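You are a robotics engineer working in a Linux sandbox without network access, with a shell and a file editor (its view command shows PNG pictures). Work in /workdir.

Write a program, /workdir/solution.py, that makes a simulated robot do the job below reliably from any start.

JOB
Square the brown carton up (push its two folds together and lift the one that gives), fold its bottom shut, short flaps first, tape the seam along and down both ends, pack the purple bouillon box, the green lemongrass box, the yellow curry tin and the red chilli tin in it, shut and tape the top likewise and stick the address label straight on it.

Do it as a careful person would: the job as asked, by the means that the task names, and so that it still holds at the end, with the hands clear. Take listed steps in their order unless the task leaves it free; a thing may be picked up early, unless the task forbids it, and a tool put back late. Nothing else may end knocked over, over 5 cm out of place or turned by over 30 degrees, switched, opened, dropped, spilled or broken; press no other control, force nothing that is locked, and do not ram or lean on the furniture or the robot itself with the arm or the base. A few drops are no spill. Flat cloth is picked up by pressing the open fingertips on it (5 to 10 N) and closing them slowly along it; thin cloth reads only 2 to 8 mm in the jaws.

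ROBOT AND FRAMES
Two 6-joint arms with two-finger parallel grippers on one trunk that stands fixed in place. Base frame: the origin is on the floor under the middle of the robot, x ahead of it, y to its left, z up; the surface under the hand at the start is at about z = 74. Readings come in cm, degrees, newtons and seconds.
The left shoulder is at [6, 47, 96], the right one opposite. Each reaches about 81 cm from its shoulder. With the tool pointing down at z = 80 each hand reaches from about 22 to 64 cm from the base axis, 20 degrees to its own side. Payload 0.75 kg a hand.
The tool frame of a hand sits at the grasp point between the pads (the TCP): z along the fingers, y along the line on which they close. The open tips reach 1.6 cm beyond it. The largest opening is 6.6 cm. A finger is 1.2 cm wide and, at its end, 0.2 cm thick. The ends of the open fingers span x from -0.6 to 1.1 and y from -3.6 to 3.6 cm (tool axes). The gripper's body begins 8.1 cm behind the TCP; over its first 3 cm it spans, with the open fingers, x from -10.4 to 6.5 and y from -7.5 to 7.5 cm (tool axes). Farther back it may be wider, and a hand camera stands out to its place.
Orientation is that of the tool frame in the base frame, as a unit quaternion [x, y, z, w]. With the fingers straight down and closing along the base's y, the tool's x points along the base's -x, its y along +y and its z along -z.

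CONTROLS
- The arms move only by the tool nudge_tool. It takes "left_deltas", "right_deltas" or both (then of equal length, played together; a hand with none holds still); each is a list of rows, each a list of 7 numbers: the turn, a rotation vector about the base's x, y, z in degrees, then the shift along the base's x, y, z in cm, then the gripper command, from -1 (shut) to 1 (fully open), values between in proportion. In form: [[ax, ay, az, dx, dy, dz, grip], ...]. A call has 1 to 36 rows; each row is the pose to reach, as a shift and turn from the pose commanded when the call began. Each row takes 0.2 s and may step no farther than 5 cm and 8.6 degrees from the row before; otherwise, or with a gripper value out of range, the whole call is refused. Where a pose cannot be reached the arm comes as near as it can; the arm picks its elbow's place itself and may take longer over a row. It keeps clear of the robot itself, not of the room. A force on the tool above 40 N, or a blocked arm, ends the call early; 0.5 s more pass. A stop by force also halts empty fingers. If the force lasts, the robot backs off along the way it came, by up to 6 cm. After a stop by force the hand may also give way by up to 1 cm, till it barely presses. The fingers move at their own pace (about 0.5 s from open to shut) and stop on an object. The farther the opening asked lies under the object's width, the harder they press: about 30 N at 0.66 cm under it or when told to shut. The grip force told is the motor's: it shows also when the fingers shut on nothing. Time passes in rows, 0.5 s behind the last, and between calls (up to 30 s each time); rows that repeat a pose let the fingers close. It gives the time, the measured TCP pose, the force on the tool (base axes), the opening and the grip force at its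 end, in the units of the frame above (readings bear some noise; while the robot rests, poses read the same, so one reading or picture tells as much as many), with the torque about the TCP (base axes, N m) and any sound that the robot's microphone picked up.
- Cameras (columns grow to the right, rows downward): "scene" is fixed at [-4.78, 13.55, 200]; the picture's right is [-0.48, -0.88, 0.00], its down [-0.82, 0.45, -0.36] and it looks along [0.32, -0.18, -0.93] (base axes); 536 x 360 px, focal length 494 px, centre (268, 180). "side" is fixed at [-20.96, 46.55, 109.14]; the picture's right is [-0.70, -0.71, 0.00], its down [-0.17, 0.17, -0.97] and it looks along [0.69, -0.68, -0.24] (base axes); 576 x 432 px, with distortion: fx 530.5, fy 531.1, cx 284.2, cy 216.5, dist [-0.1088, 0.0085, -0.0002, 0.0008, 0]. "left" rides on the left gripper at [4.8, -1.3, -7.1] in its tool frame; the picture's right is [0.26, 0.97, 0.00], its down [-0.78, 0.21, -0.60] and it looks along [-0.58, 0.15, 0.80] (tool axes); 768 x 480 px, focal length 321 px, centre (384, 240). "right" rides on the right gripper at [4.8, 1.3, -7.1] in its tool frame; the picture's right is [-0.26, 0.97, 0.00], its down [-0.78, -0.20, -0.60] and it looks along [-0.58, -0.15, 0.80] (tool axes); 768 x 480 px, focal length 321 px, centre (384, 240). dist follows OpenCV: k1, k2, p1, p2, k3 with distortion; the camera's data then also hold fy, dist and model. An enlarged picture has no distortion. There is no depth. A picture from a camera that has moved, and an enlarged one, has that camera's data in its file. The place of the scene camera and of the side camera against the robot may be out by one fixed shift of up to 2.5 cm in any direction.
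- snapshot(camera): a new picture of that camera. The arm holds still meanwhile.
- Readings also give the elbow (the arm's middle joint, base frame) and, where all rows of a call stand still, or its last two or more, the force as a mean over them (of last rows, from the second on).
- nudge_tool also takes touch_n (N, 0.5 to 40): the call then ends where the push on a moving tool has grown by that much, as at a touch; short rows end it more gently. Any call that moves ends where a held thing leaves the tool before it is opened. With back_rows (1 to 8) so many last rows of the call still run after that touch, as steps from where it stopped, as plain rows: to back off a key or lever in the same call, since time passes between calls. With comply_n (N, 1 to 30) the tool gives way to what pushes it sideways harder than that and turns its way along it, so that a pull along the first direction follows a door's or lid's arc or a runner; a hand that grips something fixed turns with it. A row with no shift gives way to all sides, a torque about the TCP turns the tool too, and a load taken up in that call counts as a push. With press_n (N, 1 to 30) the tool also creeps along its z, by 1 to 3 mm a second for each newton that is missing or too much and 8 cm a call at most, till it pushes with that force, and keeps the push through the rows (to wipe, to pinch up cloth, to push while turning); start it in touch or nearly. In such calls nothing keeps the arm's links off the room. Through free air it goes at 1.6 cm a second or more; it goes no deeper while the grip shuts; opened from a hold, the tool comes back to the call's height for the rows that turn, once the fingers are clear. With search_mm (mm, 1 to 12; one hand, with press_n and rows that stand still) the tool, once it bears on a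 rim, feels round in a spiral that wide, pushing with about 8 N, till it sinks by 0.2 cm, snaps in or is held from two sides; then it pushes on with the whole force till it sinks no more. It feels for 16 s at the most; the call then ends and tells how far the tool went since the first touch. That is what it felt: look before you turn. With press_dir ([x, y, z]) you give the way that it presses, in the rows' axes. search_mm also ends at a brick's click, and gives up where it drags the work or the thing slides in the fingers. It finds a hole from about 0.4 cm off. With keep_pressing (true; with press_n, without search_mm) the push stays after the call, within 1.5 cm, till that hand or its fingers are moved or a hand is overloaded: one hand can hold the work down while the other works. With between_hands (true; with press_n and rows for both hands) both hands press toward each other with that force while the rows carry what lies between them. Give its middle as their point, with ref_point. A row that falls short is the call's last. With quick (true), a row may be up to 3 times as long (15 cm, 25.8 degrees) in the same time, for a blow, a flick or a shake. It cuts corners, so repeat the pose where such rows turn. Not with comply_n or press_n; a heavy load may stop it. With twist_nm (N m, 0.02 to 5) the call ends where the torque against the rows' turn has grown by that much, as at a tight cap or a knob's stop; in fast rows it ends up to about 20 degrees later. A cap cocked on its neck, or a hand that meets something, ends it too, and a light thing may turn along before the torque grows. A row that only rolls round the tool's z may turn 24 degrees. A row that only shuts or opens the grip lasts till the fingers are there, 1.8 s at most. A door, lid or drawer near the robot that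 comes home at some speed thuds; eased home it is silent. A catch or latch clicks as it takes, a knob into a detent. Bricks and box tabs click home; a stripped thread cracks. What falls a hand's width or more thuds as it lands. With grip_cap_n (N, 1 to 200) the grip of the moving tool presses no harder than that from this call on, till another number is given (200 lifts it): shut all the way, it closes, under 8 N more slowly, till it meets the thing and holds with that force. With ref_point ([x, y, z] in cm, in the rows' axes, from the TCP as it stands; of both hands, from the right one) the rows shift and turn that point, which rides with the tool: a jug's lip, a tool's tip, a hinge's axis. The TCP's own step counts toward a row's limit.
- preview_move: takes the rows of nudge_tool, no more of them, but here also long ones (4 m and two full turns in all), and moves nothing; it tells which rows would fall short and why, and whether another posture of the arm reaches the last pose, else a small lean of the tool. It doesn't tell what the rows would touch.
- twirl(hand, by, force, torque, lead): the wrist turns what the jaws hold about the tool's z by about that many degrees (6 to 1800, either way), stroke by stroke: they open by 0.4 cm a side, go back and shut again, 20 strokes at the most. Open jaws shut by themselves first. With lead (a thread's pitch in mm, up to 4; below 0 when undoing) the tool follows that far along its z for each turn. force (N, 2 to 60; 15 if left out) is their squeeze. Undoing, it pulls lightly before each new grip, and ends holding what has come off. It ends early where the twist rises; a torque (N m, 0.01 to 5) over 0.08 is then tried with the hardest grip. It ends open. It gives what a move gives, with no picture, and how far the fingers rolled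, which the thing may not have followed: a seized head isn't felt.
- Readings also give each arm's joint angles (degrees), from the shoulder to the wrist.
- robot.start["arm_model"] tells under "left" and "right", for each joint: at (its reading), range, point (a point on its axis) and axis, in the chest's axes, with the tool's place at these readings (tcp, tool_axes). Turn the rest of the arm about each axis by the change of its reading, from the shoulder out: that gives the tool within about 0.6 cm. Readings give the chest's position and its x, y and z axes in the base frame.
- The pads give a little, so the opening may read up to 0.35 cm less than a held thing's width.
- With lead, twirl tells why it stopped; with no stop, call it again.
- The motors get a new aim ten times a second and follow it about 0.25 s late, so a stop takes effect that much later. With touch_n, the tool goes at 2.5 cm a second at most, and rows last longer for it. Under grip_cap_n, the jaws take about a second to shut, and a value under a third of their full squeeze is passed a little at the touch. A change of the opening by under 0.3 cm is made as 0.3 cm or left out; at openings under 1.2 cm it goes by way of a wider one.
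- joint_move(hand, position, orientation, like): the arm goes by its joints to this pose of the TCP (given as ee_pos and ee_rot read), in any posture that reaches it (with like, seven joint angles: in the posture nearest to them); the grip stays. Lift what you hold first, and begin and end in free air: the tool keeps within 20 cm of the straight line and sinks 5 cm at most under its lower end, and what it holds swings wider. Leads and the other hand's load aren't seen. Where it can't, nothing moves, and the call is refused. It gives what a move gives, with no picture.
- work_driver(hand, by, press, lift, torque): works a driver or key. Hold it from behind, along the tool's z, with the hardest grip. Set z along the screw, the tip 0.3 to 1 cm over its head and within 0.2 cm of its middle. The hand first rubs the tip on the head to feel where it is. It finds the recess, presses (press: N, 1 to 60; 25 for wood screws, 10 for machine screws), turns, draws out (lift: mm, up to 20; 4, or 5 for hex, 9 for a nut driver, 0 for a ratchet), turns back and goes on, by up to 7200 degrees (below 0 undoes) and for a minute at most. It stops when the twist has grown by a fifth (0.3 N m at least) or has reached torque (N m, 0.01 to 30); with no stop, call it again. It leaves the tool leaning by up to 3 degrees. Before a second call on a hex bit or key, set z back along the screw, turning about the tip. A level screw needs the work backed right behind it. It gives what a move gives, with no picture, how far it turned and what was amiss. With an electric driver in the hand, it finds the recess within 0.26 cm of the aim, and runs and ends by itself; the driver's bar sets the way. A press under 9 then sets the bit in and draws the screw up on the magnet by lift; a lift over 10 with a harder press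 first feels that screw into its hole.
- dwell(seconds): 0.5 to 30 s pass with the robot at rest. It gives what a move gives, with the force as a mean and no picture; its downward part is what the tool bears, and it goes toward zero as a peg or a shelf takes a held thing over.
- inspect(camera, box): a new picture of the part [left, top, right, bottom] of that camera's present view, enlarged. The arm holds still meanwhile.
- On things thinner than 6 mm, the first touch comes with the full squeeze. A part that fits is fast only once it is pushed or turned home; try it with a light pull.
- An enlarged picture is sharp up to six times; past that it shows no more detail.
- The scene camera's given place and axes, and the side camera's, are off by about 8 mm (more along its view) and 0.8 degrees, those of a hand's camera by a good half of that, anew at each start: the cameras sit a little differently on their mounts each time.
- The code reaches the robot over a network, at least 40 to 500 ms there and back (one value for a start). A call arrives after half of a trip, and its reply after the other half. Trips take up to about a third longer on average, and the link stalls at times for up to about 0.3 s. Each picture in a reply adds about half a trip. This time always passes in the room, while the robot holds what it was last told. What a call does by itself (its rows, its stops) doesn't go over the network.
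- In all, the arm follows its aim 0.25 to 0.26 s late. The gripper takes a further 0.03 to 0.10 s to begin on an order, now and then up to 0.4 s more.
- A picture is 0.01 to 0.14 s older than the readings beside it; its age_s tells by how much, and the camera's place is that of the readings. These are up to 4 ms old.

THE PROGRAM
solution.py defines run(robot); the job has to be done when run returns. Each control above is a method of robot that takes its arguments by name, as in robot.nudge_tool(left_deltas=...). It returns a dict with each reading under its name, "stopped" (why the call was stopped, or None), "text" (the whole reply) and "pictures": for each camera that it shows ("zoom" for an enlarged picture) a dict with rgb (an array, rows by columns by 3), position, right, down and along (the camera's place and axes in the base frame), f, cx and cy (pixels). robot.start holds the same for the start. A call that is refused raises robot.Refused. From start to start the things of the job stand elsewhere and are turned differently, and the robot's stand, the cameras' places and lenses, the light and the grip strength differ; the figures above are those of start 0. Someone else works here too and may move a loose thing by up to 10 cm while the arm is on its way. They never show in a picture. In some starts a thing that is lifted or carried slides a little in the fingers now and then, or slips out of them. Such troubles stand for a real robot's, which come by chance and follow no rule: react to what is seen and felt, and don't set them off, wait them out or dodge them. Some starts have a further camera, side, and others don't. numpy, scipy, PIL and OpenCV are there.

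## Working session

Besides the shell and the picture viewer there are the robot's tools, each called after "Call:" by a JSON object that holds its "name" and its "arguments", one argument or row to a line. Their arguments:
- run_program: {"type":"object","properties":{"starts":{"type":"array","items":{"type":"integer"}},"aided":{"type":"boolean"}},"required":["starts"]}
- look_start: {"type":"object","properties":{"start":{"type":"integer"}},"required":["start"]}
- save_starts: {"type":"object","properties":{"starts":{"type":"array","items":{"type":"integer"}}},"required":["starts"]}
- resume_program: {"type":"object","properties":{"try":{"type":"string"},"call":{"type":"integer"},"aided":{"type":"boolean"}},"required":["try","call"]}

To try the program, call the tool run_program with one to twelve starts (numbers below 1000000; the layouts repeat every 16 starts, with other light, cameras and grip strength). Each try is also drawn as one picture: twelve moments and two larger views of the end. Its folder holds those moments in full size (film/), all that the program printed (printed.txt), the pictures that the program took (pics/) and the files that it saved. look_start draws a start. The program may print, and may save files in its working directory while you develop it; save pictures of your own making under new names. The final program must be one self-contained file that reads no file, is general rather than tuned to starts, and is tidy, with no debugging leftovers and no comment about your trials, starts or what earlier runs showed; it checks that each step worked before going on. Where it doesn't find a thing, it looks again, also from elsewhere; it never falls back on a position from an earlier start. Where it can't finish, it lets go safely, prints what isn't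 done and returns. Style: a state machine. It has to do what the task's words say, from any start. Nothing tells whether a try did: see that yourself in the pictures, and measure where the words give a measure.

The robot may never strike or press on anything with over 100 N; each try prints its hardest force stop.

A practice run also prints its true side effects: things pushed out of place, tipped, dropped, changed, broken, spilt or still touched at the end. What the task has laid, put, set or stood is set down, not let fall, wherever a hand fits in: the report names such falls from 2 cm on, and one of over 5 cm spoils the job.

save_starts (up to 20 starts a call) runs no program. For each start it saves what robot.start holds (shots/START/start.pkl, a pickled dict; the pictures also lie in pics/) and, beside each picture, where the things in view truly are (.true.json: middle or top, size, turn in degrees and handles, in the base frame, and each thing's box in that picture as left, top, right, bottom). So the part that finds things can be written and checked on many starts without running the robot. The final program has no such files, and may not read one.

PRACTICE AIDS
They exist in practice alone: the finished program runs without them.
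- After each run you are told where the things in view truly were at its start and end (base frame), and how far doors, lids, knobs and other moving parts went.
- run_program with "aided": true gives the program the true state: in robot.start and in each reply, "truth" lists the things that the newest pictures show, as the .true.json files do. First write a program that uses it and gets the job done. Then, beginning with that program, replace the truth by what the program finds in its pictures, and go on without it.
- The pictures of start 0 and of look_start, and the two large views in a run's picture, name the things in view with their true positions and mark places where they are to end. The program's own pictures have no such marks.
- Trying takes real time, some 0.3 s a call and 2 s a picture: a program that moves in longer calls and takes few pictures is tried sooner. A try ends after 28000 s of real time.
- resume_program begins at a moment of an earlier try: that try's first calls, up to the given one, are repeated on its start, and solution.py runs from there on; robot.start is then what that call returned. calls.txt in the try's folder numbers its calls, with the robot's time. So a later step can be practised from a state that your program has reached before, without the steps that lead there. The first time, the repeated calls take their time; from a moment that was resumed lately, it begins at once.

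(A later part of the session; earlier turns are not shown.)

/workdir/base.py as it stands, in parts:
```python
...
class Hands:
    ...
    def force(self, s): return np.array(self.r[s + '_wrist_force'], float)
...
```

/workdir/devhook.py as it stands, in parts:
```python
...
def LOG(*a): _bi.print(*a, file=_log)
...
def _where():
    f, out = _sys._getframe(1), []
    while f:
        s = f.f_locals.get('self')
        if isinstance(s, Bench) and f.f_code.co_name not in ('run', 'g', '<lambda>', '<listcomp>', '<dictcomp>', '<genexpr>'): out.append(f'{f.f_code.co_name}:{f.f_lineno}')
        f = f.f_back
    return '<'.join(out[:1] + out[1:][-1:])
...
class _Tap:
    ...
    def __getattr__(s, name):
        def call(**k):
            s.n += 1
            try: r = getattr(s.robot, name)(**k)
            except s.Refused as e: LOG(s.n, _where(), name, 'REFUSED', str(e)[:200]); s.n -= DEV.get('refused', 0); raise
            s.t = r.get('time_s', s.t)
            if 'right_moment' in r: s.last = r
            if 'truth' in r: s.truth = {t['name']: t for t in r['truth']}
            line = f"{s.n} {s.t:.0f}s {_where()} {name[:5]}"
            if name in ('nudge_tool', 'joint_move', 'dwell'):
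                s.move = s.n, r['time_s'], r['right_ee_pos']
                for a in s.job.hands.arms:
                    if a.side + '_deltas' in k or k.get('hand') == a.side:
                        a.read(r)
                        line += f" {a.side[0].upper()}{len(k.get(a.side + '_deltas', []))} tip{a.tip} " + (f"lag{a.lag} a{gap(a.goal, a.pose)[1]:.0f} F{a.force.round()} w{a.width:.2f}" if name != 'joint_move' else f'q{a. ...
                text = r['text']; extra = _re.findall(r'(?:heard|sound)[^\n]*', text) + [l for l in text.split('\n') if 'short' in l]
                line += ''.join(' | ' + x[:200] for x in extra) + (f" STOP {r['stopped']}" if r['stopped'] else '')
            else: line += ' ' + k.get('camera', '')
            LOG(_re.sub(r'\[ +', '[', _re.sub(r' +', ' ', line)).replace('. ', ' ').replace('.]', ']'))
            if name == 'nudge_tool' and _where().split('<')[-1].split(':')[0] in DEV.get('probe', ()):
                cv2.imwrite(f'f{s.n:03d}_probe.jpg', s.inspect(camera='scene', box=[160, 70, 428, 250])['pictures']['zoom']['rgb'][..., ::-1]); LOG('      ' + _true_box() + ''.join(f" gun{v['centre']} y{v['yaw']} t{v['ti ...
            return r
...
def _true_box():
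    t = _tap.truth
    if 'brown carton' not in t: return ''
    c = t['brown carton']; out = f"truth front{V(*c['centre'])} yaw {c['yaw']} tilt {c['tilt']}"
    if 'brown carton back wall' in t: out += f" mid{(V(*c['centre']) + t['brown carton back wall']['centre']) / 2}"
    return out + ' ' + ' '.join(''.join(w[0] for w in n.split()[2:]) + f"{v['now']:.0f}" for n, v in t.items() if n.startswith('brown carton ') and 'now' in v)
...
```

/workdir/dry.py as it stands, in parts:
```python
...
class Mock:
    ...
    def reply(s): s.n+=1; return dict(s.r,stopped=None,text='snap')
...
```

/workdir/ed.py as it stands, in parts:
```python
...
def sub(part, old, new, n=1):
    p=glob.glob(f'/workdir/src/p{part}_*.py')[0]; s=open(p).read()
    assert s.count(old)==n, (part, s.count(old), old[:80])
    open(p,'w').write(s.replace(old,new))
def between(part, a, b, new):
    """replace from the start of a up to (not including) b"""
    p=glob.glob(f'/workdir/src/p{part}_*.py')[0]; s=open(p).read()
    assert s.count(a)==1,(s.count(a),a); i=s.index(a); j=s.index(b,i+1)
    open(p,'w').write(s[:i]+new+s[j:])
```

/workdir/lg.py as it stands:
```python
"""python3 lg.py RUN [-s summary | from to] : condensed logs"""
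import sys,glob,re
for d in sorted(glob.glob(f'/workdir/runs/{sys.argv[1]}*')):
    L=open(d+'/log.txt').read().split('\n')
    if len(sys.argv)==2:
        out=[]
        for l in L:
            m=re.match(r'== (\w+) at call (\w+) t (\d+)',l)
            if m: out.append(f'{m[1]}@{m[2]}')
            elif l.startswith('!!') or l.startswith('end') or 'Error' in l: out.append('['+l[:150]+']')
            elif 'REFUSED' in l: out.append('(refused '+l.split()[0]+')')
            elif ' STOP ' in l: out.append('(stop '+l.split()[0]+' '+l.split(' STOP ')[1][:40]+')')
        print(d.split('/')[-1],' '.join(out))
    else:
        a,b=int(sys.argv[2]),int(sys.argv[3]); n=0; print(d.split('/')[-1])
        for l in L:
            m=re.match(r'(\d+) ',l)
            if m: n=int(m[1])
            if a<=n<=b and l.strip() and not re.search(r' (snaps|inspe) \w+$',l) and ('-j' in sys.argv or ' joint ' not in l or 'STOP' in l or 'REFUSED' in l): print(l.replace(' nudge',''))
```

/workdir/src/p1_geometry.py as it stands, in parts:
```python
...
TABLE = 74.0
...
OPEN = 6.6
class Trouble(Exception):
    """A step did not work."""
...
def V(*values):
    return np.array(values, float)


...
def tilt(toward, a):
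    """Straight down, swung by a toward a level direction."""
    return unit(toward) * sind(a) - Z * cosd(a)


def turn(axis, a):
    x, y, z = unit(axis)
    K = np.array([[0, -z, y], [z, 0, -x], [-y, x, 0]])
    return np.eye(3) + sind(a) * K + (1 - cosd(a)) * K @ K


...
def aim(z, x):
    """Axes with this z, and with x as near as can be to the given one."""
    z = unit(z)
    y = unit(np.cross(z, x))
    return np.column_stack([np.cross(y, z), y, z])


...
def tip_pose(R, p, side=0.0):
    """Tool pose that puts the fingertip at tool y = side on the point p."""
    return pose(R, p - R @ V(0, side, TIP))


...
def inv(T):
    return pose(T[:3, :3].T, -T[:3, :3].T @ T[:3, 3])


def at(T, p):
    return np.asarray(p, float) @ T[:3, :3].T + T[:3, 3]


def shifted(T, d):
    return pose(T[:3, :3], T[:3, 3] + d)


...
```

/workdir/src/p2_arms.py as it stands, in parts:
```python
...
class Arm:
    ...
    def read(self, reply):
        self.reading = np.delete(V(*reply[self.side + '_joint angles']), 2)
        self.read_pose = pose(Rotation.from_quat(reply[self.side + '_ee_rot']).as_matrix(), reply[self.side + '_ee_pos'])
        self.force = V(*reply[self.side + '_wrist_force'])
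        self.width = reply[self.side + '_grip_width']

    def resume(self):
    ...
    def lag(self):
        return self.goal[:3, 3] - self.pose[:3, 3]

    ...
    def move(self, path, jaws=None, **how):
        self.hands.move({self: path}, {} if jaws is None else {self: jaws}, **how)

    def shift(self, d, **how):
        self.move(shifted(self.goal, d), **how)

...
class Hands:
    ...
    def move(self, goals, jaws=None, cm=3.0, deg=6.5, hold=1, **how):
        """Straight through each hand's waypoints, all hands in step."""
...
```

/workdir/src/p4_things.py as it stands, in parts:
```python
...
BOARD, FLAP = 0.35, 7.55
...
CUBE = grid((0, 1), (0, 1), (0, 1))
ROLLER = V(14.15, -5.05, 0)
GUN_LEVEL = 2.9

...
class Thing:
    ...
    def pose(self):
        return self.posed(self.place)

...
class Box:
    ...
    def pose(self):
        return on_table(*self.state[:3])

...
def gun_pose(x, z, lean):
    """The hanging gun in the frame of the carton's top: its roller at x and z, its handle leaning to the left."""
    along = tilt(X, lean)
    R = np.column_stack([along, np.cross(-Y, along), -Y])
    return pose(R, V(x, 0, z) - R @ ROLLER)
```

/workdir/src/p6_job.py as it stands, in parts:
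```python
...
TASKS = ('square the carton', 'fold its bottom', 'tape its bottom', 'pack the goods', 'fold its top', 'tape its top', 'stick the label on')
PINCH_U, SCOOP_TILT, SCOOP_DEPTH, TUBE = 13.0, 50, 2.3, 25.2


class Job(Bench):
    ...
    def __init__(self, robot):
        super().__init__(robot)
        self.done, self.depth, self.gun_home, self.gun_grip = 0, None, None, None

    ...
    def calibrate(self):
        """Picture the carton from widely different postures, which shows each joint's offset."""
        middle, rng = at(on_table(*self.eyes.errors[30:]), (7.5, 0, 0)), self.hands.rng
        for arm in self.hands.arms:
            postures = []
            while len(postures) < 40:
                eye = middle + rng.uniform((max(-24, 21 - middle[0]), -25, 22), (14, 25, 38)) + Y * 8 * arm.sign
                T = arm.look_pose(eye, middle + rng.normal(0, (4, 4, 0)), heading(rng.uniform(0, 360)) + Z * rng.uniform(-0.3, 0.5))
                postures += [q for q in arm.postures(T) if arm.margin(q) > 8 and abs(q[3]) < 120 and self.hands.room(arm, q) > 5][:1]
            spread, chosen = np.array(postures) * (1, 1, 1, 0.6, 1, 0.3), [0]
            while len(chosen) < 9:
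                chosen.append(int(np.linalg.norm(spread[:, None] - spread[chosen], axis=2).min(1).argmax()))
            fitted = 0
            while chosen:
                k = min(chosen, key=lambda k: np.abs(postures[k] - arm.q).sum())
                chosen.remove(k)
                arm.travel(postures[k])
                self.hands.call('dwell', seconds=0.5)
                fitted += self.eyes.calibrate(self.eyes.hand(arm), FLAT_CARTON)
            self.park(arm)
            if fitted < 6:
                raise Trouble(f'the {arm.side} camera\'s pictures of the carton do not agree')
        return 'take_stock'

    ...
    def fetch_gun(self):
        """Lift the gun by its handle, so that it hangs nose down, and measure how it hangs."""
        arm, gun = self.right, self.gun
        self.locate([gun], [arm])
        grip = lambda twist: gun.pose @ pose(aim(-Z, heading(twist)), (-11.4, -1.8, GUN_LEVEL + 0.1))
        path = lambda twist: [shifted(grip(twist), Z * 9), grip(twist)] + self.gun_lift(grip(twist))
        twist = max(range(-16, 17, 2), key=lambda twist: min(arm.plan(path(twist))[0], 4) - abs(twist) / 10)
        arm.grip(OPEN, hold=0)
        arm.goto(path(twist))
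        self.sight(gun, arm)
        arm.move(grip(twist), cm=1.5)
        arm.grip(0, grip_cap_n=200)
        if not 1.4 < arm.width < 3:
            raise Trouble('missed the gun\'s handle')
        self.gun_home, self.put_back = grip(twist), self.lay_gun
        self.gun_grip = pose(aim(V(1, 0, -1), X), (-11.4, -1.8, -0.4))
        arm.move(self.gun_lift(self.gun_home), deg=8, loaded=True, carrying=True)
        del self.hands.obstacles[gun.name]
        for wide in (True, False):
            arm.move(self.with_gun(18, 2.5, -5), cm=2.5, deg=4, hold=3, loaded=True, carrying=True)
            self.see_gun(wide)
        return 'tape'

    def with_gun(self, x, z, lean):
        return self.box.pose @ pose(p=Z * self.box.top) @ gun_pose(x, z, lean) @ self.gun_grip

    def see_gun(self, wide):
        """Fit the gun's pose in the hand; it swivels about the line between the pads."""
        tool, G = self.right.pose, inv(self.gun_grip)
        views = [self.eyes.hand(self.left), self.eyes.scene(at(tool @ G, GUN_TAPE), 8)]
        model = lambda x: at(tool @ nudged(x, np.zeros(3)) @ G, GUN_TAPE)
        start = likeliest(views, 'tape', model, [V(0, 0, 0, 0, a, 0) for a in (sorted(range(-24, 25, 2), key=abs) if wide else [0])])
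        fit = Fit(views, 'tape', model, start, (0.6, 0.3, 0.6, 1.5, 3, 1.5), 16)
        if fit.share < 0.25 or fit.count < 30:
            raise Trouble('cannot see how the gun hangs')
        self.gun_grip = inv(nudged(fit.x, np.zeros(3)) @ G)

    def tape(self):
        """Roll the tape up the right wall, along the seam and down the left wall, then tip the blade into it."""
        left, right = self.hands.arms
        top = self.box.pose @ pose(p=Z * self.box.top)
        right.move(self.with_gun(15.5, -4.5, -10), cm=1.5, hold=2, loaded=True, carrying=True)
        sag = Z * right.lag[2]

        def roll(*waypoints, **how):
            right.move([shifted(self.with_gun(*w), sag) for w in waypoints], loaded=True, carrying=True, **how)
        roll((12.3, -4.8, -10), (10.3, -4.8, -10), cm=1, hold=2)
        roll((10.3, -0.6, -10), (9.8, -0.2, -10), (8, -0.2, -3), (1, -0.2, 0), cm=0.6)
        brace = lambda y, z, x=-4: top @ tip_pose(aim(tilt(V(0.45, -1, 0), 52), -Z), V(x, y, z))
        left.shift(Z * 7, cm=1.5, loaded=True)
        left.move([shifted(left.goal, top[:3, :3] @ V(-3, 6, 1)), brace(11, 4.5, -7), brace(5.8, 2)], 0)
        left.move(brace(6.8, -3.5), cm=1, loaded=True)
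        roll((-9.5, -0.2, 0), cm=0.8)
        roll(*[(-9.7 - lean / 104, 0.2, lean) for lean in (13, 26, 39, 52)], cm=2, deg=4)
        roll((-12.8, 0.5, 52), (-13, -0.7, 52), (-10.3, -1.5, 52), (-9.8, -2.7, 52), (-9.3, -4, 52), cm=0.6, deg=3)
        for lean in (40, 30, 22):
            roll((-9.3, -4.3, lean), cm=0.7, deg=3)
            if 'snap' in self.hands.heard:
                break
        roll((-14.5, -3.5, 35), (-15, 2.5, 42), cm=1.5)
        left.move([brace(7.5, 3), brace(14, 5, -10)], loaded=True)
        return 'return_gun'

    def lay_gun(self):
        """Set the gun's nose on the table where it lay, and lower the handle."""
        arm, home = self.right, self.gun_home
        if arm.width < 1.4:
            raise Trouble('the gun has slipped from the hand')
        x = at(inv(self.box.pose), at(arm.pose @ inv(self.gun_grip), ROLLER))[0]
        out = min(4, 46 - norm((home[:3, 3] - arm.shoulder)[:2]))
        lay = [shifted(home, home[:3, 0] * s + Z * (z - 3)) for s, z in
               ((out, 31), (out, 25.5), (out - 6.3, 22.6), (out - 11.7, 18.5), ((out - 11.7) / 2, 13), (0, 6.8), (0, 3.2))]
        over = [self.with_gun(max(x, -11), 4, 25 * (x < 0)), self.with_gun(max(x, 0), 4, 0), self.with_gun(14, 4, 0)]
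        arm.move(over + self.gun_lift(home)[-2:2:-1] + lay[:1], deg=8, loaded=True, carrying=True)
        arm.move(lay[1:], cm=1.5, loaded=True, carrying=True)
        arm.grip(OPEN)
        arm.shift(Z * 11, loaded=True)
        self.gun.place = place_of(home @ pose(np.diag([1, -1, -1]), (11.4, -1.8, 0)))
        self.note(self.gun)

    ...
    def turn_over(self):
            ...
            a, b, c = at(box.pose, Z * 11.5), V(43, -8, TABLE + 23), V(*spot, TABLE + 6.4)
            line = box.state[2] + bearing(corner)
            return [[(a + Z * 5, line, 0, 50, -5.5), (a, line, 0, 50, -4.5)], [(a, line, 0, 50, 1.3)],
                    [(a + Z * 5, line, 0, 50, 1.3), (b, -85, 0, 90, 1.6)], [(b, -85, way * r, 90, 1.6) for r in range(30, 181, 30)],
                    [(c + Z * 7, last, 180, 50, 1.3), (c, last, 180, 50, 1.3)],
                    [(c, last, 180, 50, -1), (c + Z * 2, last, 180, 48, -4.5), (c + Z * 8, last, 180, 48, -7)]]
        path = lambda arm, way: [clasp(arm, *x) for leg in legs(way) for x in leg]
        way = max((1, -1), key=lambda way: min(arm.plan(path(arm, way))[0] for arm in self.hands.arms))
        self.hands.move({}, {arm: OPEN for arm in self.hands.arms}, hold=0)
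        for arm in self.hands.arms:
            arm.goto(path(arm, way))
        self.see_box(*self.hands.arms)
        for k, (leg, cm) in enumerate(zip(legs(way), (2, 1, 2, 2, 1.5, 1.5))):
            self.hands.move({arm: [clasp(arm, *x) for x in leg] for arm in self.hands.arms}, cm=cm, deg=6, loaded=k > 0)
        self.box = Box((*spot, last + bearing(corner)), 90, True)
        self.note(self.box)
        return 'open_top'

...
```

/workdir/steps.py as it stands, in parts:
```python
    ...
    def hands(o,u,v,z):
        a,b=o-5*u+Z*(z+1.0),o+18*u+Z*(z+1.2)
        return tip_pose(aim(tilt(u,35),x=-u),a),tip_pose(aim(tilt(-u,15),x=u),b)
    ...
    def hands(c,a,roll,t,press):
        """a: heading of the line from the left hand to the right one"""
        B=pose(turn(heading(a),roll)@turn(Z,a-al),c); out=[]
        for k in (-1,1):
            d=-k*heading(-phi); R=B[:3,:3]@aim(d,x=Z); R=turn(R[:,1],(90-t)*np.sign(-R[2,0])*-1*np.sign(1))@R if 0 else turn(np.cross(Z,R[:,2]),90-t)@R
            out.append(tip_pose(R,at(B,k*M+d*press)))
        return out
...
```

```bash
cd /workdir && cat src/p5_bench.py
```

```text
# ----------------------------------------------------------------- the bench

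class Bench:
    """What is known of the table: finds the things and moves the goods about."""

    def __init__(self, robot):
        self.hands = Hands(robot)
        self.eyes = Eyes(self.hands)
        self.left, self.right = self.hands.arms
        self.goods, self.flat, self.gun, self.label = new_things()
        self.packed, self.box = [], None
        self.edge, self.work = None, None
        self.put_back = None

    @property
    def loose(self):
        return [good for good in self.goods if good not in self.packed]

    def note(self, thing):
        self.hands.obstacles[thing.name] = thing.blocks()

    def park(self, *arms):
        for arm in arms:
            if np.abs(arm.reading - PARKED).max() > 5:
                arm.travel(PARKED + arm.offset)

    def peek(self, arm, target, sides):
        """A hand camera's picture of a point, from one of the offsets in sides."""
        poses = [arm.look_pose(target + side, target, heading(a) + Z / 5) for side in sides for a in range(0, 360, 30)]
        poses = [T for T in poses if self.hands.allows(arm, [T], room=3)]
        if not poses:
            raise Trouble('no place to look from')
        arm.goto([arm.choose(poses, lambda T: [T])])
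        return self.eyes.hand(arm)

    def views(self, region, arms):
        """Pictures of a region: from the scene camera, again with the free arms out of its way, then from their cameras."""
        yield self.eyes.scene()
        self.park(*arms)
        yield self.eyes.scene()
        x0, x1, y0, y1 = region
        for y in np.interp((0.5, 0.2, 0.8), (0, 1), (y0, y1)):
            target = V((x0 + x1) / 2, y, TABLE)
            arm = min(arms, key=lambda arm: norm(arm.shoulder - target))
            yield self.peek(arm, target, [unit((arm.shoulder - target) * (1, 1, 0)) * d + Z * 38 for d in (10, 18, 26)])
            self.park(arm)

    def confirm(self, thing, view, place):
        """Measure a thing that a picture suggests at a place."""
        if place is None:
            return False
        close = view if view.arm else self.eyes.scene(at(thing.posed(place), thing.solids))
        if thing.fit([close], place, 1.0):
            self.note(thing)
            return True
        return False

    def locate(self, things, arms):
        missing = list(things)
        for view in self.views(np.array([t.region for t in things]).mean(0), arms):
            missing = [t for t in missing if not self.confirm(t, view, t.seek(view))]
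            if not missing:
                return
        raise Trouble('did not find the ' + ' and the '.join(t.name for t in missing))

    def sight(self, thing, arm):
        """A last look with the hand that is about to take a thing."""
        expected, views = thing.place, [self.eyes.hand(arm)]
        if not (thing.fit(views, expected, 0.6, 10) or thing.fit(views + [self.eyes.scene(thing.points)], expected, 0.6, 10)):
            raise Trouble(f'the {thing.name} is not where it was')
        self.note(thing)

    def see_box(self, *arms, unsure=(), needed=True):
        """Fit the carton to the scene camera's picture and to those of the given hands."""
        views = [self.eyes.scene(self.box.points)] + [self.eyes.hand(arm) for arm in arms]
        found = self.box.fit(views) or needed and self.box.fit([self.eyes.scene()] + views, wide=True)
        if needed and not found:
            raise Trouble('the carton does not look as it should')
        self.note(self.box)
        return found

    # Moving the goods

    def grasps(self, good, arm, place, kinds, blocks=None):
        """The grasps (tool poses in the thing's frame) by which an arm can take a good at a place."""
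        for lean, off in kinds:
            for side in good.sides(20):
                K = good.grasp(side, lean, off)
                if self.can_hold(good, arm, on_table(*place) @ K, blocks):
                    yield K

    def can_hold(self, good, arm, T, blocks=None):
        return self.hands.allows(arm, [shifted(T, Z * 6), T], blocks or self.hands.blocks([good.name]), good.width + 1.7)

    def packing_grasps(self, good, place, blocks=None):
        return self.grasps(good, self.right, place, [(30, 0), (18, 0)] if good.round else [(8, 0.7), (0, 2), (14, 0)], blocks)

    def moving_grasps(self, good, arm, place, blocks=None):
        kinds = [(15, 0), (30, 0), (-15, 0), (-28, 0)] if good.round else [(0, 0), (15, 0), (0, 2), (28, 1), (-15, 0)]
        return self.grasps(good, arm, place, kinds, blocks)

    def packable(self, good, place, blocks=None):
        return next(self.packing_grasps(good, place, blocks), None) is not None

    def later_blocks(self):
        """What will stand on the table, apart from the goods, while the carton is packed."""
        box = Box(self.work + Y, 90, True)
        box.flaps[[FRONT, BACK]] = -28
        return box.blocks() + self.gun.blocks() + self.label.blocks()

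    def gettable(self, good, place):
        blocks = self.later_blocks()
        return self.packable(good, place, blocks) or next(self.moving_grasps(good, self.left, place, blocks), None) is not None

    def free_places(self, good, keep_clear):
        """Places on the table with room for a good, the nearest first."""
        blocks, places = self.hands.blocks([good.name]), []
        for x in np.arange(self.edge + 2.5, 60, 1.5):
            for y in np.arange(-30, 22, 1.5):
                for yaw in [0] if good.round else range(0, 180, 15):
                    hull = at(on_table(x, y, yaw), good.hull[good.hull[:, 2] == 0] + Z)
                    if hull[:, 0].min() > self.edge - 0.5 and hull[:, 0].max() < 62 and hull[:, 1].max() < 22:
                        room = min(distance(blocks, hull).min(), distance(keep_clear, hull).min() + 1.2)
                        if room > 1.5:
                            places.append((norm(good.place[:2] - (x, y)) - 2.5 * min(room, 4), x, y, yaw))
        return [V(*place[1:]) for place in sorted(places)]

    def plan_move(self, good, keep_clear, suits):
        """Arm, grasp and goal for moving a good to a place that suits, or None."""
        grasps = [(arm, K) for arm in self.hands.arms for K in self.moving_grasps(good, arm, good.place)]
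        for place in self.free_places(good, keep_clear) if grasps else ():
            if suits(place):
                for arm, K in grasps:
                    for yaw in good.sides(40):
                        if self.can_hold(good, arm, on_table(*place + (0, 0, yaw)) @ K):
                            return arm, K, place + (0, 0, yaw)
        return None

    def take(self, good, arm, K):
        other = self.left if arm is self.right else self.right
        self.park(other)
        arm.grip(min(OPEN, good.width + 1.7), hold=0)
        arm.goto([shifted(good.pose @ K, Z * 6), good.pose @ K])
        arm.move(shifted(good.pose @ K, Z * 4.5))
        self.sight(good, arm)
        T = good.pose @ K
        arm.move(shifted(T, Z * 2.8))
        arm.settle(shifted(T, Z * 2.8), 1)
        arm.shift(-Z * 2.8, cm=1.0, loaded=True)
        arm.grip(0, hold=3, grip_cap_n=22 if good.round else 12)
        if abs(arm.width - good.width) > 0.8:
            raise Trouble(f'missed the {good.name}')
        K = inv(good.pose) @ arm.pose
        arm.held, origin = at(inv(K), good.hull), good.place
        self.put_back = lambda: self.set_down(good, arm, K, origin)
        del self.hands.obstacles[good.name]
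        arm.shift(Z * 6, cm=2, carrying=True)

    def check_grip(self, good, arm):
        if abs(arm.width - good.width) > 0.8:
            self.put_back = None
            raise Trouble(f'lost the {good.name}')

    def release(self, good, arm):
        self.put_back, arm.held = None, np.zeros((0, 3))
        arm.grip(min(OPEN, good.width + 1.0), grip_cap_n=200)

    def set_down(self, good, arm, K, place):
        self.check_grip(good, arm)
        T = on_table(*place) @ K
        arm.goto([shifted(T, Z * 6), T])
        self.check_grip(good, arm)
        arm.move([shifted(T, Z * 1.5), shifted(T, Z * 0.7), T], cm=1.5, loaded=True, carrying=True)
        self.release(good, arm)
        good.place = place
        self.note(good)
        arm.shift(Z * 7, loaded=True)

    def move_good(self, good, arm, K, place):
        self.take(good, arm, K)
        self.set_down(good, arm, K, place)
        self.park(arm)

    def move_aside(self, good, keep_clear):
        """Take a good out of the way, to a place from which it can be packed later."""
        later = self.later_blocks() + self.hands.blocks([good.name, 'carton'])
        plan = good is self.loose[0] and self.plan_move(good, keep_clear, lambda place: self.packable(good, place, later))
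        plan = plan or self.plan_move(good, keep_clear, lambda place: self.gettable(good, place))
        if plan:
            self.move_good(good, *plan)
        return bool(plan)

    def bring_in_reach(self, good):
        """Move a good to where the right hand can take it, after moving one that blocks this."""
        keep_clear, suits = self.box.blocks(), lambda place: self.packable(good, place)
        plan = self.plan_move(good, keep_clear, suits)
        if plan:
            return self.move_good(good, *plan)
        for other in self.loose[1:]:
            del self.hands.obstacles[other.name]
            plan = self.plan_move(good, keep_clear, suits)
            self.note(other)
            wanted = plan and [block(on_table(*place), (-7.5, 7.5), (-6, 6), (0, 5)) for place in (plan[2], good.place)]
            if plan and self.move_aside(other, keep_clear + wanted):
                return None
        raise Trouble(f'no way to get at the {good.name}')
```

```bash
cd /workdir && grep -n "^==" runs/078_start17/log.txt | cut -c1-80 | head -30; python3 lg.py 078_start17 228 262 | cut -c1-200; cat build.py
```

```text
1:== survey at call None t 0 cpu 0
7:== calibrate at call 2 t 5 cpu 1
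84:== take_stock at call 62 t 79 cpu 4
103:== make_room at call 62 t 79 cpu 4
133:== make_room at call 94 t 104 cpu 6
163:== make_room at call 116 t 129 cpu 10
191:== make_room at call 131 t 145 cpu 11
204:== stand_up at call 131 t 145 cpu 11
231:== square at call 163 t 185 cpu 12
253:== short_flaps at call 181 t 230 cpu 12
298:== long_flaps at call 211 t 272 cpu 13
325:== fetch_gun at call 232 t 300 cpu 14
345:== tape at call 247 t 326 cpu 15
388:== return_gun at call 276 t 372 cpu 15
399:== check_tape at call 284 t 400 cpu 15
423:== review at call 301 t 414 cpu 16
431:== fetch_gun at call 306 t 422 cpu 16
451:== tape at call 319 t 447 cpu 16
488:== return_gun at call 344 t 487 cpu 16
499:== check_tape at call 352 t 515 cpu 17
078_start17
    fit 228_060 card share 0.87 n 319 x[40. -15.2 -43. 88.4 86. 88. 3.7 86.9 2.7 -2.3 -2.5 0. ] sd 0.04
      truth front[35.1 -20.4 86.6] yaw -43.0 tilt 90 mid[40.5 -14.9 86.7] fbf83 bbf2 rbf92 lbf89 bw92 rw88 ftf9 lw88 rtf-0
229 293s long_flaps:1552 L13 tip[39.1 -9.8 94.5] lag[-1.3 -0.7 -0 ] a2 F[-2 16 4] w0.25 R13 tip[37.8 -19.8 90.3] lag[-0.3 -0 -0.3] a1 F[-4 -5 5] w6.60
230 296s long_flaps:1554 L15 tip[36.8 -12.6 92.3] lag[-0.3 0.5 -3.6] a4 F[2 -5 16] w4.53
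231 298s long_flaps:1555 R5 tip[35.1 -22.1 100.1] lag[0.3 0 -0.1] a0 F[1 2 -4] w6.60
    fit 234_061 card share 0.84 n 447 x[40.4 -15.8 -40.1 87.1 94.5 86.4 93.7 90.3 5. -2.3 -2.5 0. ] sd 0.03
      truth front[35.8 -21. 86.6] yaw -40.0 tilt 90 mid[41. -15.3 86.6] lbf90 fbf90 bbf90 lw87 bw93 rbf92 ltf-1 ftf3 rw87
== fetch_gun at call 232 t 300 cpu 14
    fit 236_062 red share 0.90 n 121 x[47.1 -54.6 -6.1] sd 0.05 | tin [45.0, 14.2, 75.8] 139.0 t0
237 302s fetch_gun:1585 R1 tip[32.4 -69.3 104.4] lag[0.1 -0 0.1] a0 F[-1 -1 -1] w6.60
    fit 239_063 red share 0.98 n 62 x[47.2 -54.4 -6. ] sd 0.17 | tin [45.0, 14.2, 75.8] 139.0 t0 | gun [47.6, -54.4, 76.9] -6.0 t0
240 307s fetch_gun:1588 R7 tip[35.8 -54.9 75.3] lag[-0.1 -0.1 0.1] a0 F[1 -1 3] w6.60
241 309s fetch_gun:1589 R2 tip[35.7 -54.9 75.3] lag[-0 -0.1 0.1] a0 F[4 -2 3] w2.21
242 317s fetch_gun:1594 R36 tip[46.1 -49.6 114.9] lag[-0 0 0.3] a0 F[-10 1 -12] w2.16
243 322s fetch_gun:1594 R23 tip[54.9 -31.2 114.3] lag[-0 -0 1.1] a2 F[3 -0 -1] w2.16
244 324s fetch_gun:1597 R10 tip[59.3 -29.8 117.8] lag[-0 0.1 0.8] a1 F[-13 -1 -12] w2.16
    fit 246_064 tape share 0.62 n 129 x[0.6 -0.6 0.3 -0.6 -4.1 0.8] sd 0.20 roll [59.9 -31.5 102.9] roller [54.9 -26.5 93.2] | gun [59.5, -30.7, 106.8] 113.0 t93
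247 326s fetch_gun:1597 R5 tip[59.2 -29.3 118.5] lag[-0.2 0.1 0.6] a1 F[-12 -2 -12] w2.16
    fit 249_065 tape share 0.66 n 135 x[0.1 -0.2 -0. -2.2 -0.4 -1.3] sd 0.18 roll [59.5 -31.8 103.7] roller [53.9 -27.6 94. ] | gun [59.0, -30.9, 107.6] 151.0 t89
== tape at call 247 t 326 cpu 15
250 329s tape:1619 R7 tip[58.6 -28.9 110.4] lag[-0 0.1 1.3] a2 F[14 1 1] w2.16
      truth front[ 35.8 -21.   86.6] yaw -40.0 tilt 90 mid[ 41.  -15.3  86.6] lbf90 fbf90 bbf90 lw87 bw93 rbf92 ltf-1 ftf3 gun[57.6, -30.2, 99.5] y153.0 t88
252 331s roll:1623<tape:1624 R8 tip[55.2 -26.6 111.8] lag[-0.5 1.1 1 ] a2 F[15 2 1] w2.19
      truth front[ 35.8 -21.   86.6] yaw -40.0 tilt 90 mid[ 41.  -15.3  86.6] lbf90 fbf90 bbf90 lw87 bw93 rbf92 ltf-1 ftf3 gun[54.8, -28.3, 100.9] y156.0 t88
254 338s roll:1623<tape:1625 R33 tip[44.1 -16.9 118.2] lag[0.1 0.2 -0 ] a0 F[8 4 5] w2.16 | heard: rip, rip, rip
      truth front[ 35.8 -20.9  86.6] yaw -40.0 tilt 90 mid[ 41.  -15.2  86.6] lbf90 fbf90 bbf90 lw87 bw93 rbf92 ltf-1 ftf3 gun[44.9, -19.1, 107.3] y2.0 t91
256 340s tape:1627 L6 tip[36.5 -12.1 95.4] lag[-0 0.1 0.3] a0 F[0 -2 -4] w4.53
      truth front[ 35.8 -20.9  86.6] yaw -40.0 tilt 90 mid[ 41.  -15.2  86.6] lbf90 fbf90 bbf90 lw87 bw93 rbf92 ltf-1 rw87 gun[44.9, -19.1, 107.3] y3.0 t91
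258 344s tape:1628 L17 tip[40.9 -8.7 93.9] lag[0.2 -0.1 0.2] a1 F[-8 8 0] w0.00
      truth front[ 35.8 -20.9  86.6] yaw -40.0 tilt 90 mid[ 41.  -15.2  86.6] bbf90 lbf90 bw93 fbf90 lw87 rbf92 btf1 rw87 gun[44.9, -19.1, 107.3] y3.0 t91
260 346s tape:1629 L7 tip[41.9 -8.8 92.5] lag[-0.2 0.8 -3.9] a4 F[5 -4 23] w0.00
      truth front[ 35.8 -20.9  86.6] yaw -40.0 tilt 90 mid[ 41.  -15.2  86.6] bbf90 bw93 lbf90 fbf90 lw87 rbf92 btf1 rw87 gun[44.8, -19.1, 107.3] y3.0 t91
262 350s roll:1623<tape:1630 R15 tip[36.1 -10.2 118.2] lag[0.1 0.2 0 ] a0 F[-2 -3 -5] w2.16 | heard: rip, rip
"""python3 build.py [final | key=value ...]"""
import sys,glob,re
src=''.join(open(f).read() for f in sorted(glob.glob('/workdir/src/p*.py')))
if sys.argv[1:]!=['final']:
    DEV={}
    for a in sys.argv[1:]:
        k,v=a.split('=',1)
        try: DEV[k]=eval(v) if k!='fix' else v
        except (NameError,SyntaxError): DEV[k]=v
    job=src[src.index('class Job'):]
    states=sorted(n for n in set(re.findall(r"'(\w+)'",job)) if f'    def {n}(self):' in job)
    extra=open(f'/workdir/tmp/{DEV["x"]}.py').read()+'\nJob.experiment=experiment\n' if 'x' in DEV else ''
    if extra: states.append('experiment'); DEV['then']='experiment'
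    src+='\n'+extra+f'\n\nDEV = {DEV!r}\nDEV_STATES = {states!r}\n'+open('/workdir/devhook.py').read()
    print(DEV,len(states),'states')
compile(src,'solution.py','exec'); open('/workdir/solution.py','w').write(src)
```

```bash
cd /workdir && cat src/p1_geometry.py | grep -A4 "^def " | grep -v '^--' | grep -v '^$' | head -120
```

```text
def V(*values):
    return np.array(values, float)
def norm(v):
    return float(np.linalg.norm(v))
def unit(v):
    return np.asarray(v, float) / max(norm(v), 1e-9)
def sind(a):
    return np.sin(np.radians(a))
def cosd(a):
    return np.cos(np.radians(a))
def wrap(a):
    return (a + 180) % 360 - 180
def heading(a):
    return V(cosd(a), sind(a), 0)
def bearing(v):
    return float(np.degrees(np.arctan2(v[1], v[0])))
def tilt(toward, a):
    """Straight down, swung by a toward a level direction."""
    return unit(toward) * sind(a) - Z * cosd(a)
def turn(axis, a):
    x, y, z = unit(axis)
    K = np.array([[0, -z, y], [z, 0, -x], [-y, x, 0]])
    return np.eye(3) + sind(a) * K + (1 - cosd(a)) * K @ K
def spin(v):
    return turn(v, norm(v))
def rotvec(R):
    return np.degrees(Rotation.from_matrix(R).as_rotvec())
def aim(z, x):
    """Axes with this z, and with x as near as can be to the given one."""
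    z = unit(z)
    y = unit(np.cross(z, x))
    return np.column_stack([np.cross(y, z), y, z])
def pose(R=np.eye(3), p=(0, 0, 0)):
    T = np.eye(4)
    T[:3, :3], T[:3, 3] = R, p
    return T
def on_table(x, y, yaw):
    return pose(turn(Z, yaw), (x, y, TABLE))
def place_of(T):
    return V(T[0, 3], T[1, 3], bearing(T[:3, 0]))
def tip_pose(R, p, side=0.0):
    """Tool pose that puts the fingertip at tool y = side on the point p."""
    return pose(R, p - R @ V(0, side, TIP))
def nudged(x, pivot):
    """The motion by the shift x[:3] and the rotation vector x[3:6] about a pivot."""
    R = spin(x[3:6])
    return pose(R, pivot + x[:3] - R @ pivot)
def inv(T):
    return pose(T[:3, :3].T, -T[:3, :3].T @ T[:3, 3])
def at(T, p):
    return np.asarray(p, float) @ T[:3, :3].T + T[:3, 3]
def shifted(T, d):
    return pose(T[:3, :3], T[:3, 3] + d)
def blend(A, B, t):
    return pose(spin(rotvec(B[:3, :3] @ A[:3, :3].T) * t) @ A[:3, :3], A[:3, 3] * (1 - t) + B[:3, 3] * t)
def gap(A, B):
    """Distance and angle between two poses."""
    cosine = (np.trace(B[:3, :3] @ A[:3, :3].T) - 1) / 2
    return V(norm(A[:3, 3] - B[:3, 3]), np.degrees(np.arccos(np.clip(cosine, -1, 1))))
def steps_between(A, B, cm, deg):
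    return max(1, int(np.ceil(max(gap(A, B) / (cm, deg)) - 1e-6)))
def dense(poses, cm=3.0, deg=8.0):
    out = poses[:1]
    for A, B in zip(poses, poses[1:]):
        n = steps_between(A, B, cm, deg)
        out += [blend(A, B, (k + 1) / n) for k in range(n)]
def grid(x, y, z, n=2):
    """Points that fill a box; with n = 2 its corners."""
    return np.stack(np.meshgrid(*[np.linspace(*r, n) for r in (x, y, z)]), -1).reshape(-1, 3)
def drum(x, y, radius, z):
    """Corners of an upright cylinder."""
    return np.array([heading(a) * radius + (x, y, h) for a in range(0, 360, 20) for h in z])
def block(T, x, y, z, rounding=0.0):
    """An obstacle: the ranges x, y and z in the frame T, its upright edges rounded."""
    ranges = np.array([x, y, z], float)
    return inv(T @ pose(p=ranges.mean(1))), np.diff(ranges)[:, 0] / 2 - (rounding, rounding, 0), rounding
def distance(blocks, points):
    """Signed distance of each point from the nearest block."""
    signed = lambda a, b: np.hypot(np.maximum(a, 0), np.maximum(b, 0)) + np.minimum(np.maximum(a, b), 0)
    out = np.full(len(points), 99.0)
    for T, half, rounding in blocks:
```

```bash
cd /workdir
python3 - <<'EOF'
from ed import *
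sub('p2',"""        self.force = V(*reply[self.side + '_wrist_force'])
""","""        self.force = V(*reply[self.side + '_wrist_force'])
        self.moment = V(*reply[self.side + '_moment']) * 100
""")
sub('p4',"ROLLER = V(14.15, -5.05, 0)\n","ROLLER, HANDLE = V(14.15, -5.05, 0), V(-9, -1.8, 0)\n")
sub('p6',"(-11.4, -1.8, GUN_LEVEL + 0.1))","HANDLE + Z * (GUN_LEVEL + 0.1))")
sub('p6',"pose(aim(V(1, 0, -1), X), (-11.4, -1.8, -0.4))","pose(aim(V(1, 0, -1), X), HANDLE - Z * 0.4)")
sub('p6',"(11.4, -1.8, 0)))","HANDLE * (-1, 1, 0)))")
sub('p6',"""((out, 31), (out, 25.5), (out - 6.3, 22.6), (out - 11.7, 18.5), ((out - 11.7) / 2, 13), (0, 6.8), (0, 3.2))]""",
"""((out, 28.5), (out, 23.1), (out - 5.7, 20.5), (out - 10.6, 16.9), ((out - 10.6) / 2, 12), (0, 6.5), (0, 3.2))]""")
between('p6',"    def with_gun(self","    def see_gun",'''    def with_gun(self, x, z, lean, push=0.0):
        """Tool pose that sets the roller at x and z and has it push along the seam; arm, wrist and pads give under that."""
        T = gun_pose(x, z, lean) @ self.gun_grip
        moment = push * (T[2, 3] - z) + 2 * (x - T[0, 3])
        return self.box.pose @ pose(turn(Y, -0.07 * moment) @ T[:3, :3], T[:3, 3] + V(0.39 * push, 0, self.box.top))

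''')
between('p6',"    def tape(self):","    def lay_gun",'''    def roll(self, *waypoints, **how):
        """Move the roller through places given as for with_gun."""
        self.right.move([shifted(self.with_gun(*w), self.trim) for w in waypoints], loaded=True, carrying=True, **how)

    def bear(self, x, z, lean):
        """Press the roller on an end wall until the wrist feels enough to make the tape stick; gives the push."""
        arm, way, axis = self.right, -np.sign(x), self.box.pose[:3, 1]
        self.roll((x - way, z, lean), cm=1)
        free, push = arm.moment @ axis, TAPE_PUSH
        for _ in range(4):
            self.roll((x, z, lean, way * push), cm=0.8, deg=3)
            felt = way * (arm.moment @ axis - free) / (arm.pose[2, 3] - TABLE - self.box.top - z)
            LOG('    felt', felt, 'push', push, 'lag', self.box.pose[:3, :3].T @ arm.lag, 'trim', self.box.pose[:3, :3].T @ self.trim)
            self.trim = self.trim + 0.7 * axis * ((arm.lag - self.trim) @ axis)
            if felt > TAPE_PUSH - 0.5:
                return way * push
            push += min(TAPE_PUSH - felt, 1.5)
        raise Trouble('the roller does not bear on the wall')

    def tape(self):
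        """Roll the tape up the right wall, along the seam and down the left wall, then tip the blade into it."""
        left, right = self.hands.arms
        top, end = self.box.pose @ pose(p=Z * self.box.top), 11 + BOARD + 1.2
        left.shift(-Z * 1.2, cm=1, loaded=True)
        right.move(self.with_gun(end + 2.5, -4.5, -14), cm=1.5, hold=2, loaded=True, carrying=True)
        self.trim = Z * right.lag[2]
        push = self.bear(end, -5, -14)
        self.roll((end, -1.2, -14, push), cm=0.6)
        self.roll((end - 0.3, 0, -14, push), (end - 3, -0.2, -12, push / 2), (7, -0.5, -6), (1, -0.5, 0), cm=0.6, deg=2.5)
        self.trim = Z * self.trim[2]
        brace = lambda y, z, x=-4: top @ tip_pose(aim(tilt(V(0.45, -1, 0), 52), -Z), V(x, y, z))
        left.shift(Z * 8, cm=1.5, loaded=True)
        left.move([shifted(left.goal, top[:3, :3] @ V(-3, 6, 1)), brace(11, 4.5, -7), brace(5.8, 2)], 0)
        left.move(brace(6.8, -4), cm=1, loaded=True)
        self.roll((-9.5, -0.5, 0), cm=0.8)
        self.roll(*[(-9.7 - lean / 104, -0.3, lean) for lean in (13, 26, 39, 52)], cm=2, deg=4)
        self.roll((-end, 0, 52), (-end - 0.7, -0.7, 52), cm=0.6, deg=3)
        push = self.bear(-end, -0.7, 52)
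        self.roll((-end, -4.8, 52, push), cm=0.6)
        for lean in (42, 34, 26):
            self.roll((-end, -5, lean, push), cm=0.7, deg=3)
            if 'snap' in self.hands.heard:
                break
        self.roll((-14.5, -4.5, 35), (-15, 2.5, 42), cm=1.5)
        left.move([brace(7.5, 3), brace(14, 5, -10)], loaded=True)
        return 'return_gun'

''')
sub('p6',"PINCH_U, SCOOP_TILT, SCOOP_DEPTH, TUBE = 13.0, 50, 2.3, 25.2\n","PINCH_U, SCOOP_TILT, SCOOP_DEPTH, TUBE = 13.0, 50, 2.3, 25.2\nTAPE_PUSH = 6.8\n")
sub('p6',"self.done, self.depth, self.gun_home, self.gun_grip = 0, None, None, None","self.done, self.depth, self.gun_home, self.gun_grip, self.trim = 0, None, None, None, None")
sub('p6',"""        for arm in self.hands.arms:
            end = at(box.pose""","""        self.hands.move({}, {arm: OPEN for arm in self.hands.arms}, hold=0)
        for arm in self.hands.arms:
            end = at(box.pose""")
s=open('devhook.py').read()
s=s.replace('''F{a.force.round()} w{a.width:.2f}"''','''F{a.force.round()} w{a.width:.2f}" + (f" M{(s.job.box.pose[:3, :3].T @ a.moment).round()}" if 'tape' in _where() and a.side == 'right' else '')''')
s=s.replace('''f" gun{v['centre']} y{v['yaw']} t{v['tilt']}"''','''f" gun{at(inv(s.job.box.pose @ pose(p=Z * s.job.box.top)), v['centre'])}"''')
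open('devhook.py','w').write(s)
EOF
grep -n "line += f\" {a.side" devhook.py | cut -c1-400; cat ed.py; python3 build.py src=078_start17 call=232 state=fetch_gun stop=turn_over troubles=0 "probe=('tape',)"
```

```text
41:                        line += f" {a.side[0].upper()}{len(k.get(a.side + '_deltas', []))} tip{a.tip} " + (f"lag{a.lag} a{gap(a.goal, a.pose)[1]:.0f} F{a.force.round()} w{a.width:.2f}" if name != 'joint_move' else f'q{a.q.round()}')
"""from ed import *: sub(part, old, new)"""
import glob
def sub(part, old, new, n=1):
    p=glob.glob(f'/workdir/src/p{part}_*.py')[0]; s=open(p).read()
    assert s.count(old)==n, (part, s.count(old), old[:80])
    open(p,'w').write(s.replace(old,new))
def between(part, a, b, new):
    """replace from the start of a up to (not including) b"""
    p=glob.glob(f'/workdir/src/p{part}_*.py')[0]; s=open(p).read()
    assert s.count(a)==1,(s.count(a),a); i=s.index(a); j=s.index(b,i+1)
    open(p,'w').write(s[:i]+new+s[j:])
{'src': '078_start17', 'call': 232, 'state': 'fetch_gun', 'stop': 'turn_over', 'troubles': 0, 'probe': ('tape',)} 18 states
Traceback (most recent call last):
  File "<stdin>", line 2, in <module>
  File "/workdir/ed.py", line 4, in sub
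    p=glob.glob(f'/workdir/src/p{part}_*.py')[0]; s=open(p).read()
      ~~~~~~~~~~~~~~~~~~~~~~~~~~~~~~~~~~~~~~~^^^
IndexError: list index out of range
```

```bash
cd /workdir && python3 - <<'EOF'
from ed import *
sub(2,"""        self.force = V(*reply[self.side + '_wrist_force'])
""","""        self.force = V(*reply[self.side + '_wrist_force'])
        self.moment = V(*reply[self.side + '_moment']) * 100
""")
sub(4,"ROLLER = V(14.15, -5.05, 0)\n","ROLLER, HANDLE = V(14.15, -5.05, 0), V(-9, -1.8, 0)\n")
sub(6,"(-11.4, -1.8, GUN_LEVEL + 0.1))","HANDLE + Z * (GUN_LEVEL + 0.1))")
sub(6,"pose(aim(V(1, 0, -1), X), (-11.4, -1.8, -0.4))","pose(aim(V(1, 0, -1), X), HANDLE - Z * 0.4)")
sub(6,"(11.4, -1.8, 0)))","HANDLE * (-1, 1, 0)))")
sub(6,"""((out, 31), (out, 25.5), (out - 6.3, 22.6), (out - 11.7, 18.5), ((out - 11.7) / 2, 13), (0, 6.8), (0, 3.2))]""",
"""((out, 28.5), (out, 23.1), (out - 5.7, 20.5), (out - 10.6, 16.9), ((out - 10.6) / 2, 12), (0, 6.5), (0, 3.2))]""")
between(6,"    def with_gun(self","    def see_gun",'''    def with_gun(self, x, z, lean, push=0.0):
        """Tool pose that sets the roller at x and z and has it push along the seam; arm, wrist and pads give under that."""
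        T = gun_pose(x, z, lean) @ self.gun_grip
        moment = push * (T[2, 3] - z) + 2 * (x - T[0, 3])
        return self.box.pose @ pose(turn(Y, -0.07 * moment) @ T[:3, :3], T[:3, 3] + V(0.39 * push, 0, self.box.top))

''')
between(6,"    def tape(self):","    def lay_gun",'''    def roll(self, *waypoints, **how):
        """Move the roller through places given as for with_gun."""
        self.right.move([shifted(self.with_gun(*w), self.trim) for w in waypoints], loaded=True, carrying=True, **how)

    def bear(self, x, z, lean):
        """Press the roller on an end wall until the wrist feels enough to make the tape stick; gives the push."""
        arm, way, axis = self.right, -np.sign(x), self.box.pose[:3, 1]
        self.roll((x - way, z, lean), cm=1)
        free, push = arm.moment @ axis, TAPE_PUSH
        for _ in range(4):
            self.roll((x, z, lean, way * push), cm=0.8, deg=3)
            felt = way * (arm.moment @ axis - free) / (arm.pose[2, 3] - TABLE - self.box.top - z)
            LOG('    felt', felt, 'push', push, 'lag', self.box.pose[:3, :3].T @ arm.lag, 'trim', self.box.pose[:3, :3].T @ self.trim)
            self.trim = self.trim + 0.7 * axis * ((arm.lag - self.trim) @ axis)
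            if felt > TAPE_PUSH - 0.5:
                return way * push
            push += min(TAPE_PUSH - felt, 1.5)
        raise Trouble('the roller does not bear on the wall')

    def tape(self):
        """Roll the tape up the right wall, along the seam and down the left wall, then tip the blade into it."""
        left, right = self.hands.arms
        top, end = self.box.pose @ pose(p=Z * self.box.top), 11 + BOARD + 1.2
        left.shift(-Z * 1.2, cm=1, loaded=True)
        right.move(self.with_gun(end + 2.5, -4.5, -14), cm=1.5, hold=2, loaded=True, carrying=True)
        self.trim = Z * right.lag[2]
        push = self.bear(end, -5, -14)
        self.roll((end, -1.2, -14, push), cm=0.6)
        self.roll((end - 0.3, 0, -14, push), (end - 3, -0.2, -12, push / 2), (7, -0.5, -6), (1, -0.5, 0), cm=0.6, deg=2.5)
        self.trim = Z * self.trim[2]
        brace = lambda y, z, x=-4: top @ tip_pose(aim(tilt(V(0.45, -1, 0), 52), -Z), V(x, y, z))
        left.shift(Z * 8, cm=1.5, loaded=True)
        left.move([shifted(left.goal, top[:3, :3] @ V(-3, 6, 1)), brace(11, 4.5, -7), brace(5.8, 2)], 0)
        left.move(brace(6.8, -4), cm=1, loaded=True)
        self.roll((-9.5, -0.5, 0), cm=0.8)
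        self.roll(*[(-9.7 - lean / 104, -0.3, lean) for lean in (13, 26, 39, 52)], cm=2, deg=4)
        self.roll((-end, 0, 52), (-end - 0.7, -0.7, 52), cm=0.6, deg=3)
        push = self.bear(-end, -0.7, 52)
        self.roll((-end, -4.8, 52, push), cm=0.6)
        for lean in (42, 34, 26):
            self.roll((-end, -5, lean, push), cm=0.7, deg=3)
            if 'snap' in self.hands.heard:
                break
        self.roll((-14.5, -4.5, 35), (-15, 2.5, 42), cm=1.5)
        left.move([brace(7.5, 3), brace(14, 5, -10)], loaded=True)
        return 'return_gun'

''')
sub(6,"PINCH_U, SCOOP_TILT, SCOOP_DEPTH, TUBE = 13.0, 50, 2.3, 25.2\n","PINCH_U, SCOOP_TILT, SCOOP_DEPTH, TUBE = 13.0, 50, 2.3, 25.2\nTAPE_PUSH = 6.8\n")
sub(6,"self.done, self.depth, self.gun_home, self.gun_grip = 0, None, None, None","self.done, self.depth, self.gun_home, self.gun_grip, self.trim = 0, None, None, None, None")
sub(6,"""        for arm in self.hands.arms:
            end = at(box.pose""","""        self.hands.move({}, {arm: OPEN for arm in self.hands.arms}, hold=0)
        for arm in self.hands.arms:
            end = at(box.pose""")
s=open('devhook.py').read()
s=s.replace('''F{a.force.round()} w{a.width:.2f}" if name''','''F{a.force.round()} w{a.width:.2f}" + (f" M{(s.job.box.pose[:3, :3].T @ a.moment).round()}" if 'tape' in _where() and a.side == 'right' else '') if name''')
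s=s.replace('''LOG('      ' + _true_box() + ''.join(f" gun{v['centre']} y{v['yaw']} t{v['tilt']}"''','''LOG('      ' + _true_box()[:75] + ''.join(f" gun{at(inv(s.job.box.pose @ pose(p=Z * s.job.box.top)), v['centre'])}"''')
open('devhook.py','w').write(s)
EOF
python3 build.py src=078_start17 call=232 state=fetch_gun stop=turn_over troubles=0 "probe=('tape',)"
```

```text
{'src': '078_start17', 'call': 232, 'state': 'fetch_gun', 'stop': 'turn_over', 'troubles': 0, 'probe': ('tape',)} 19 states
```

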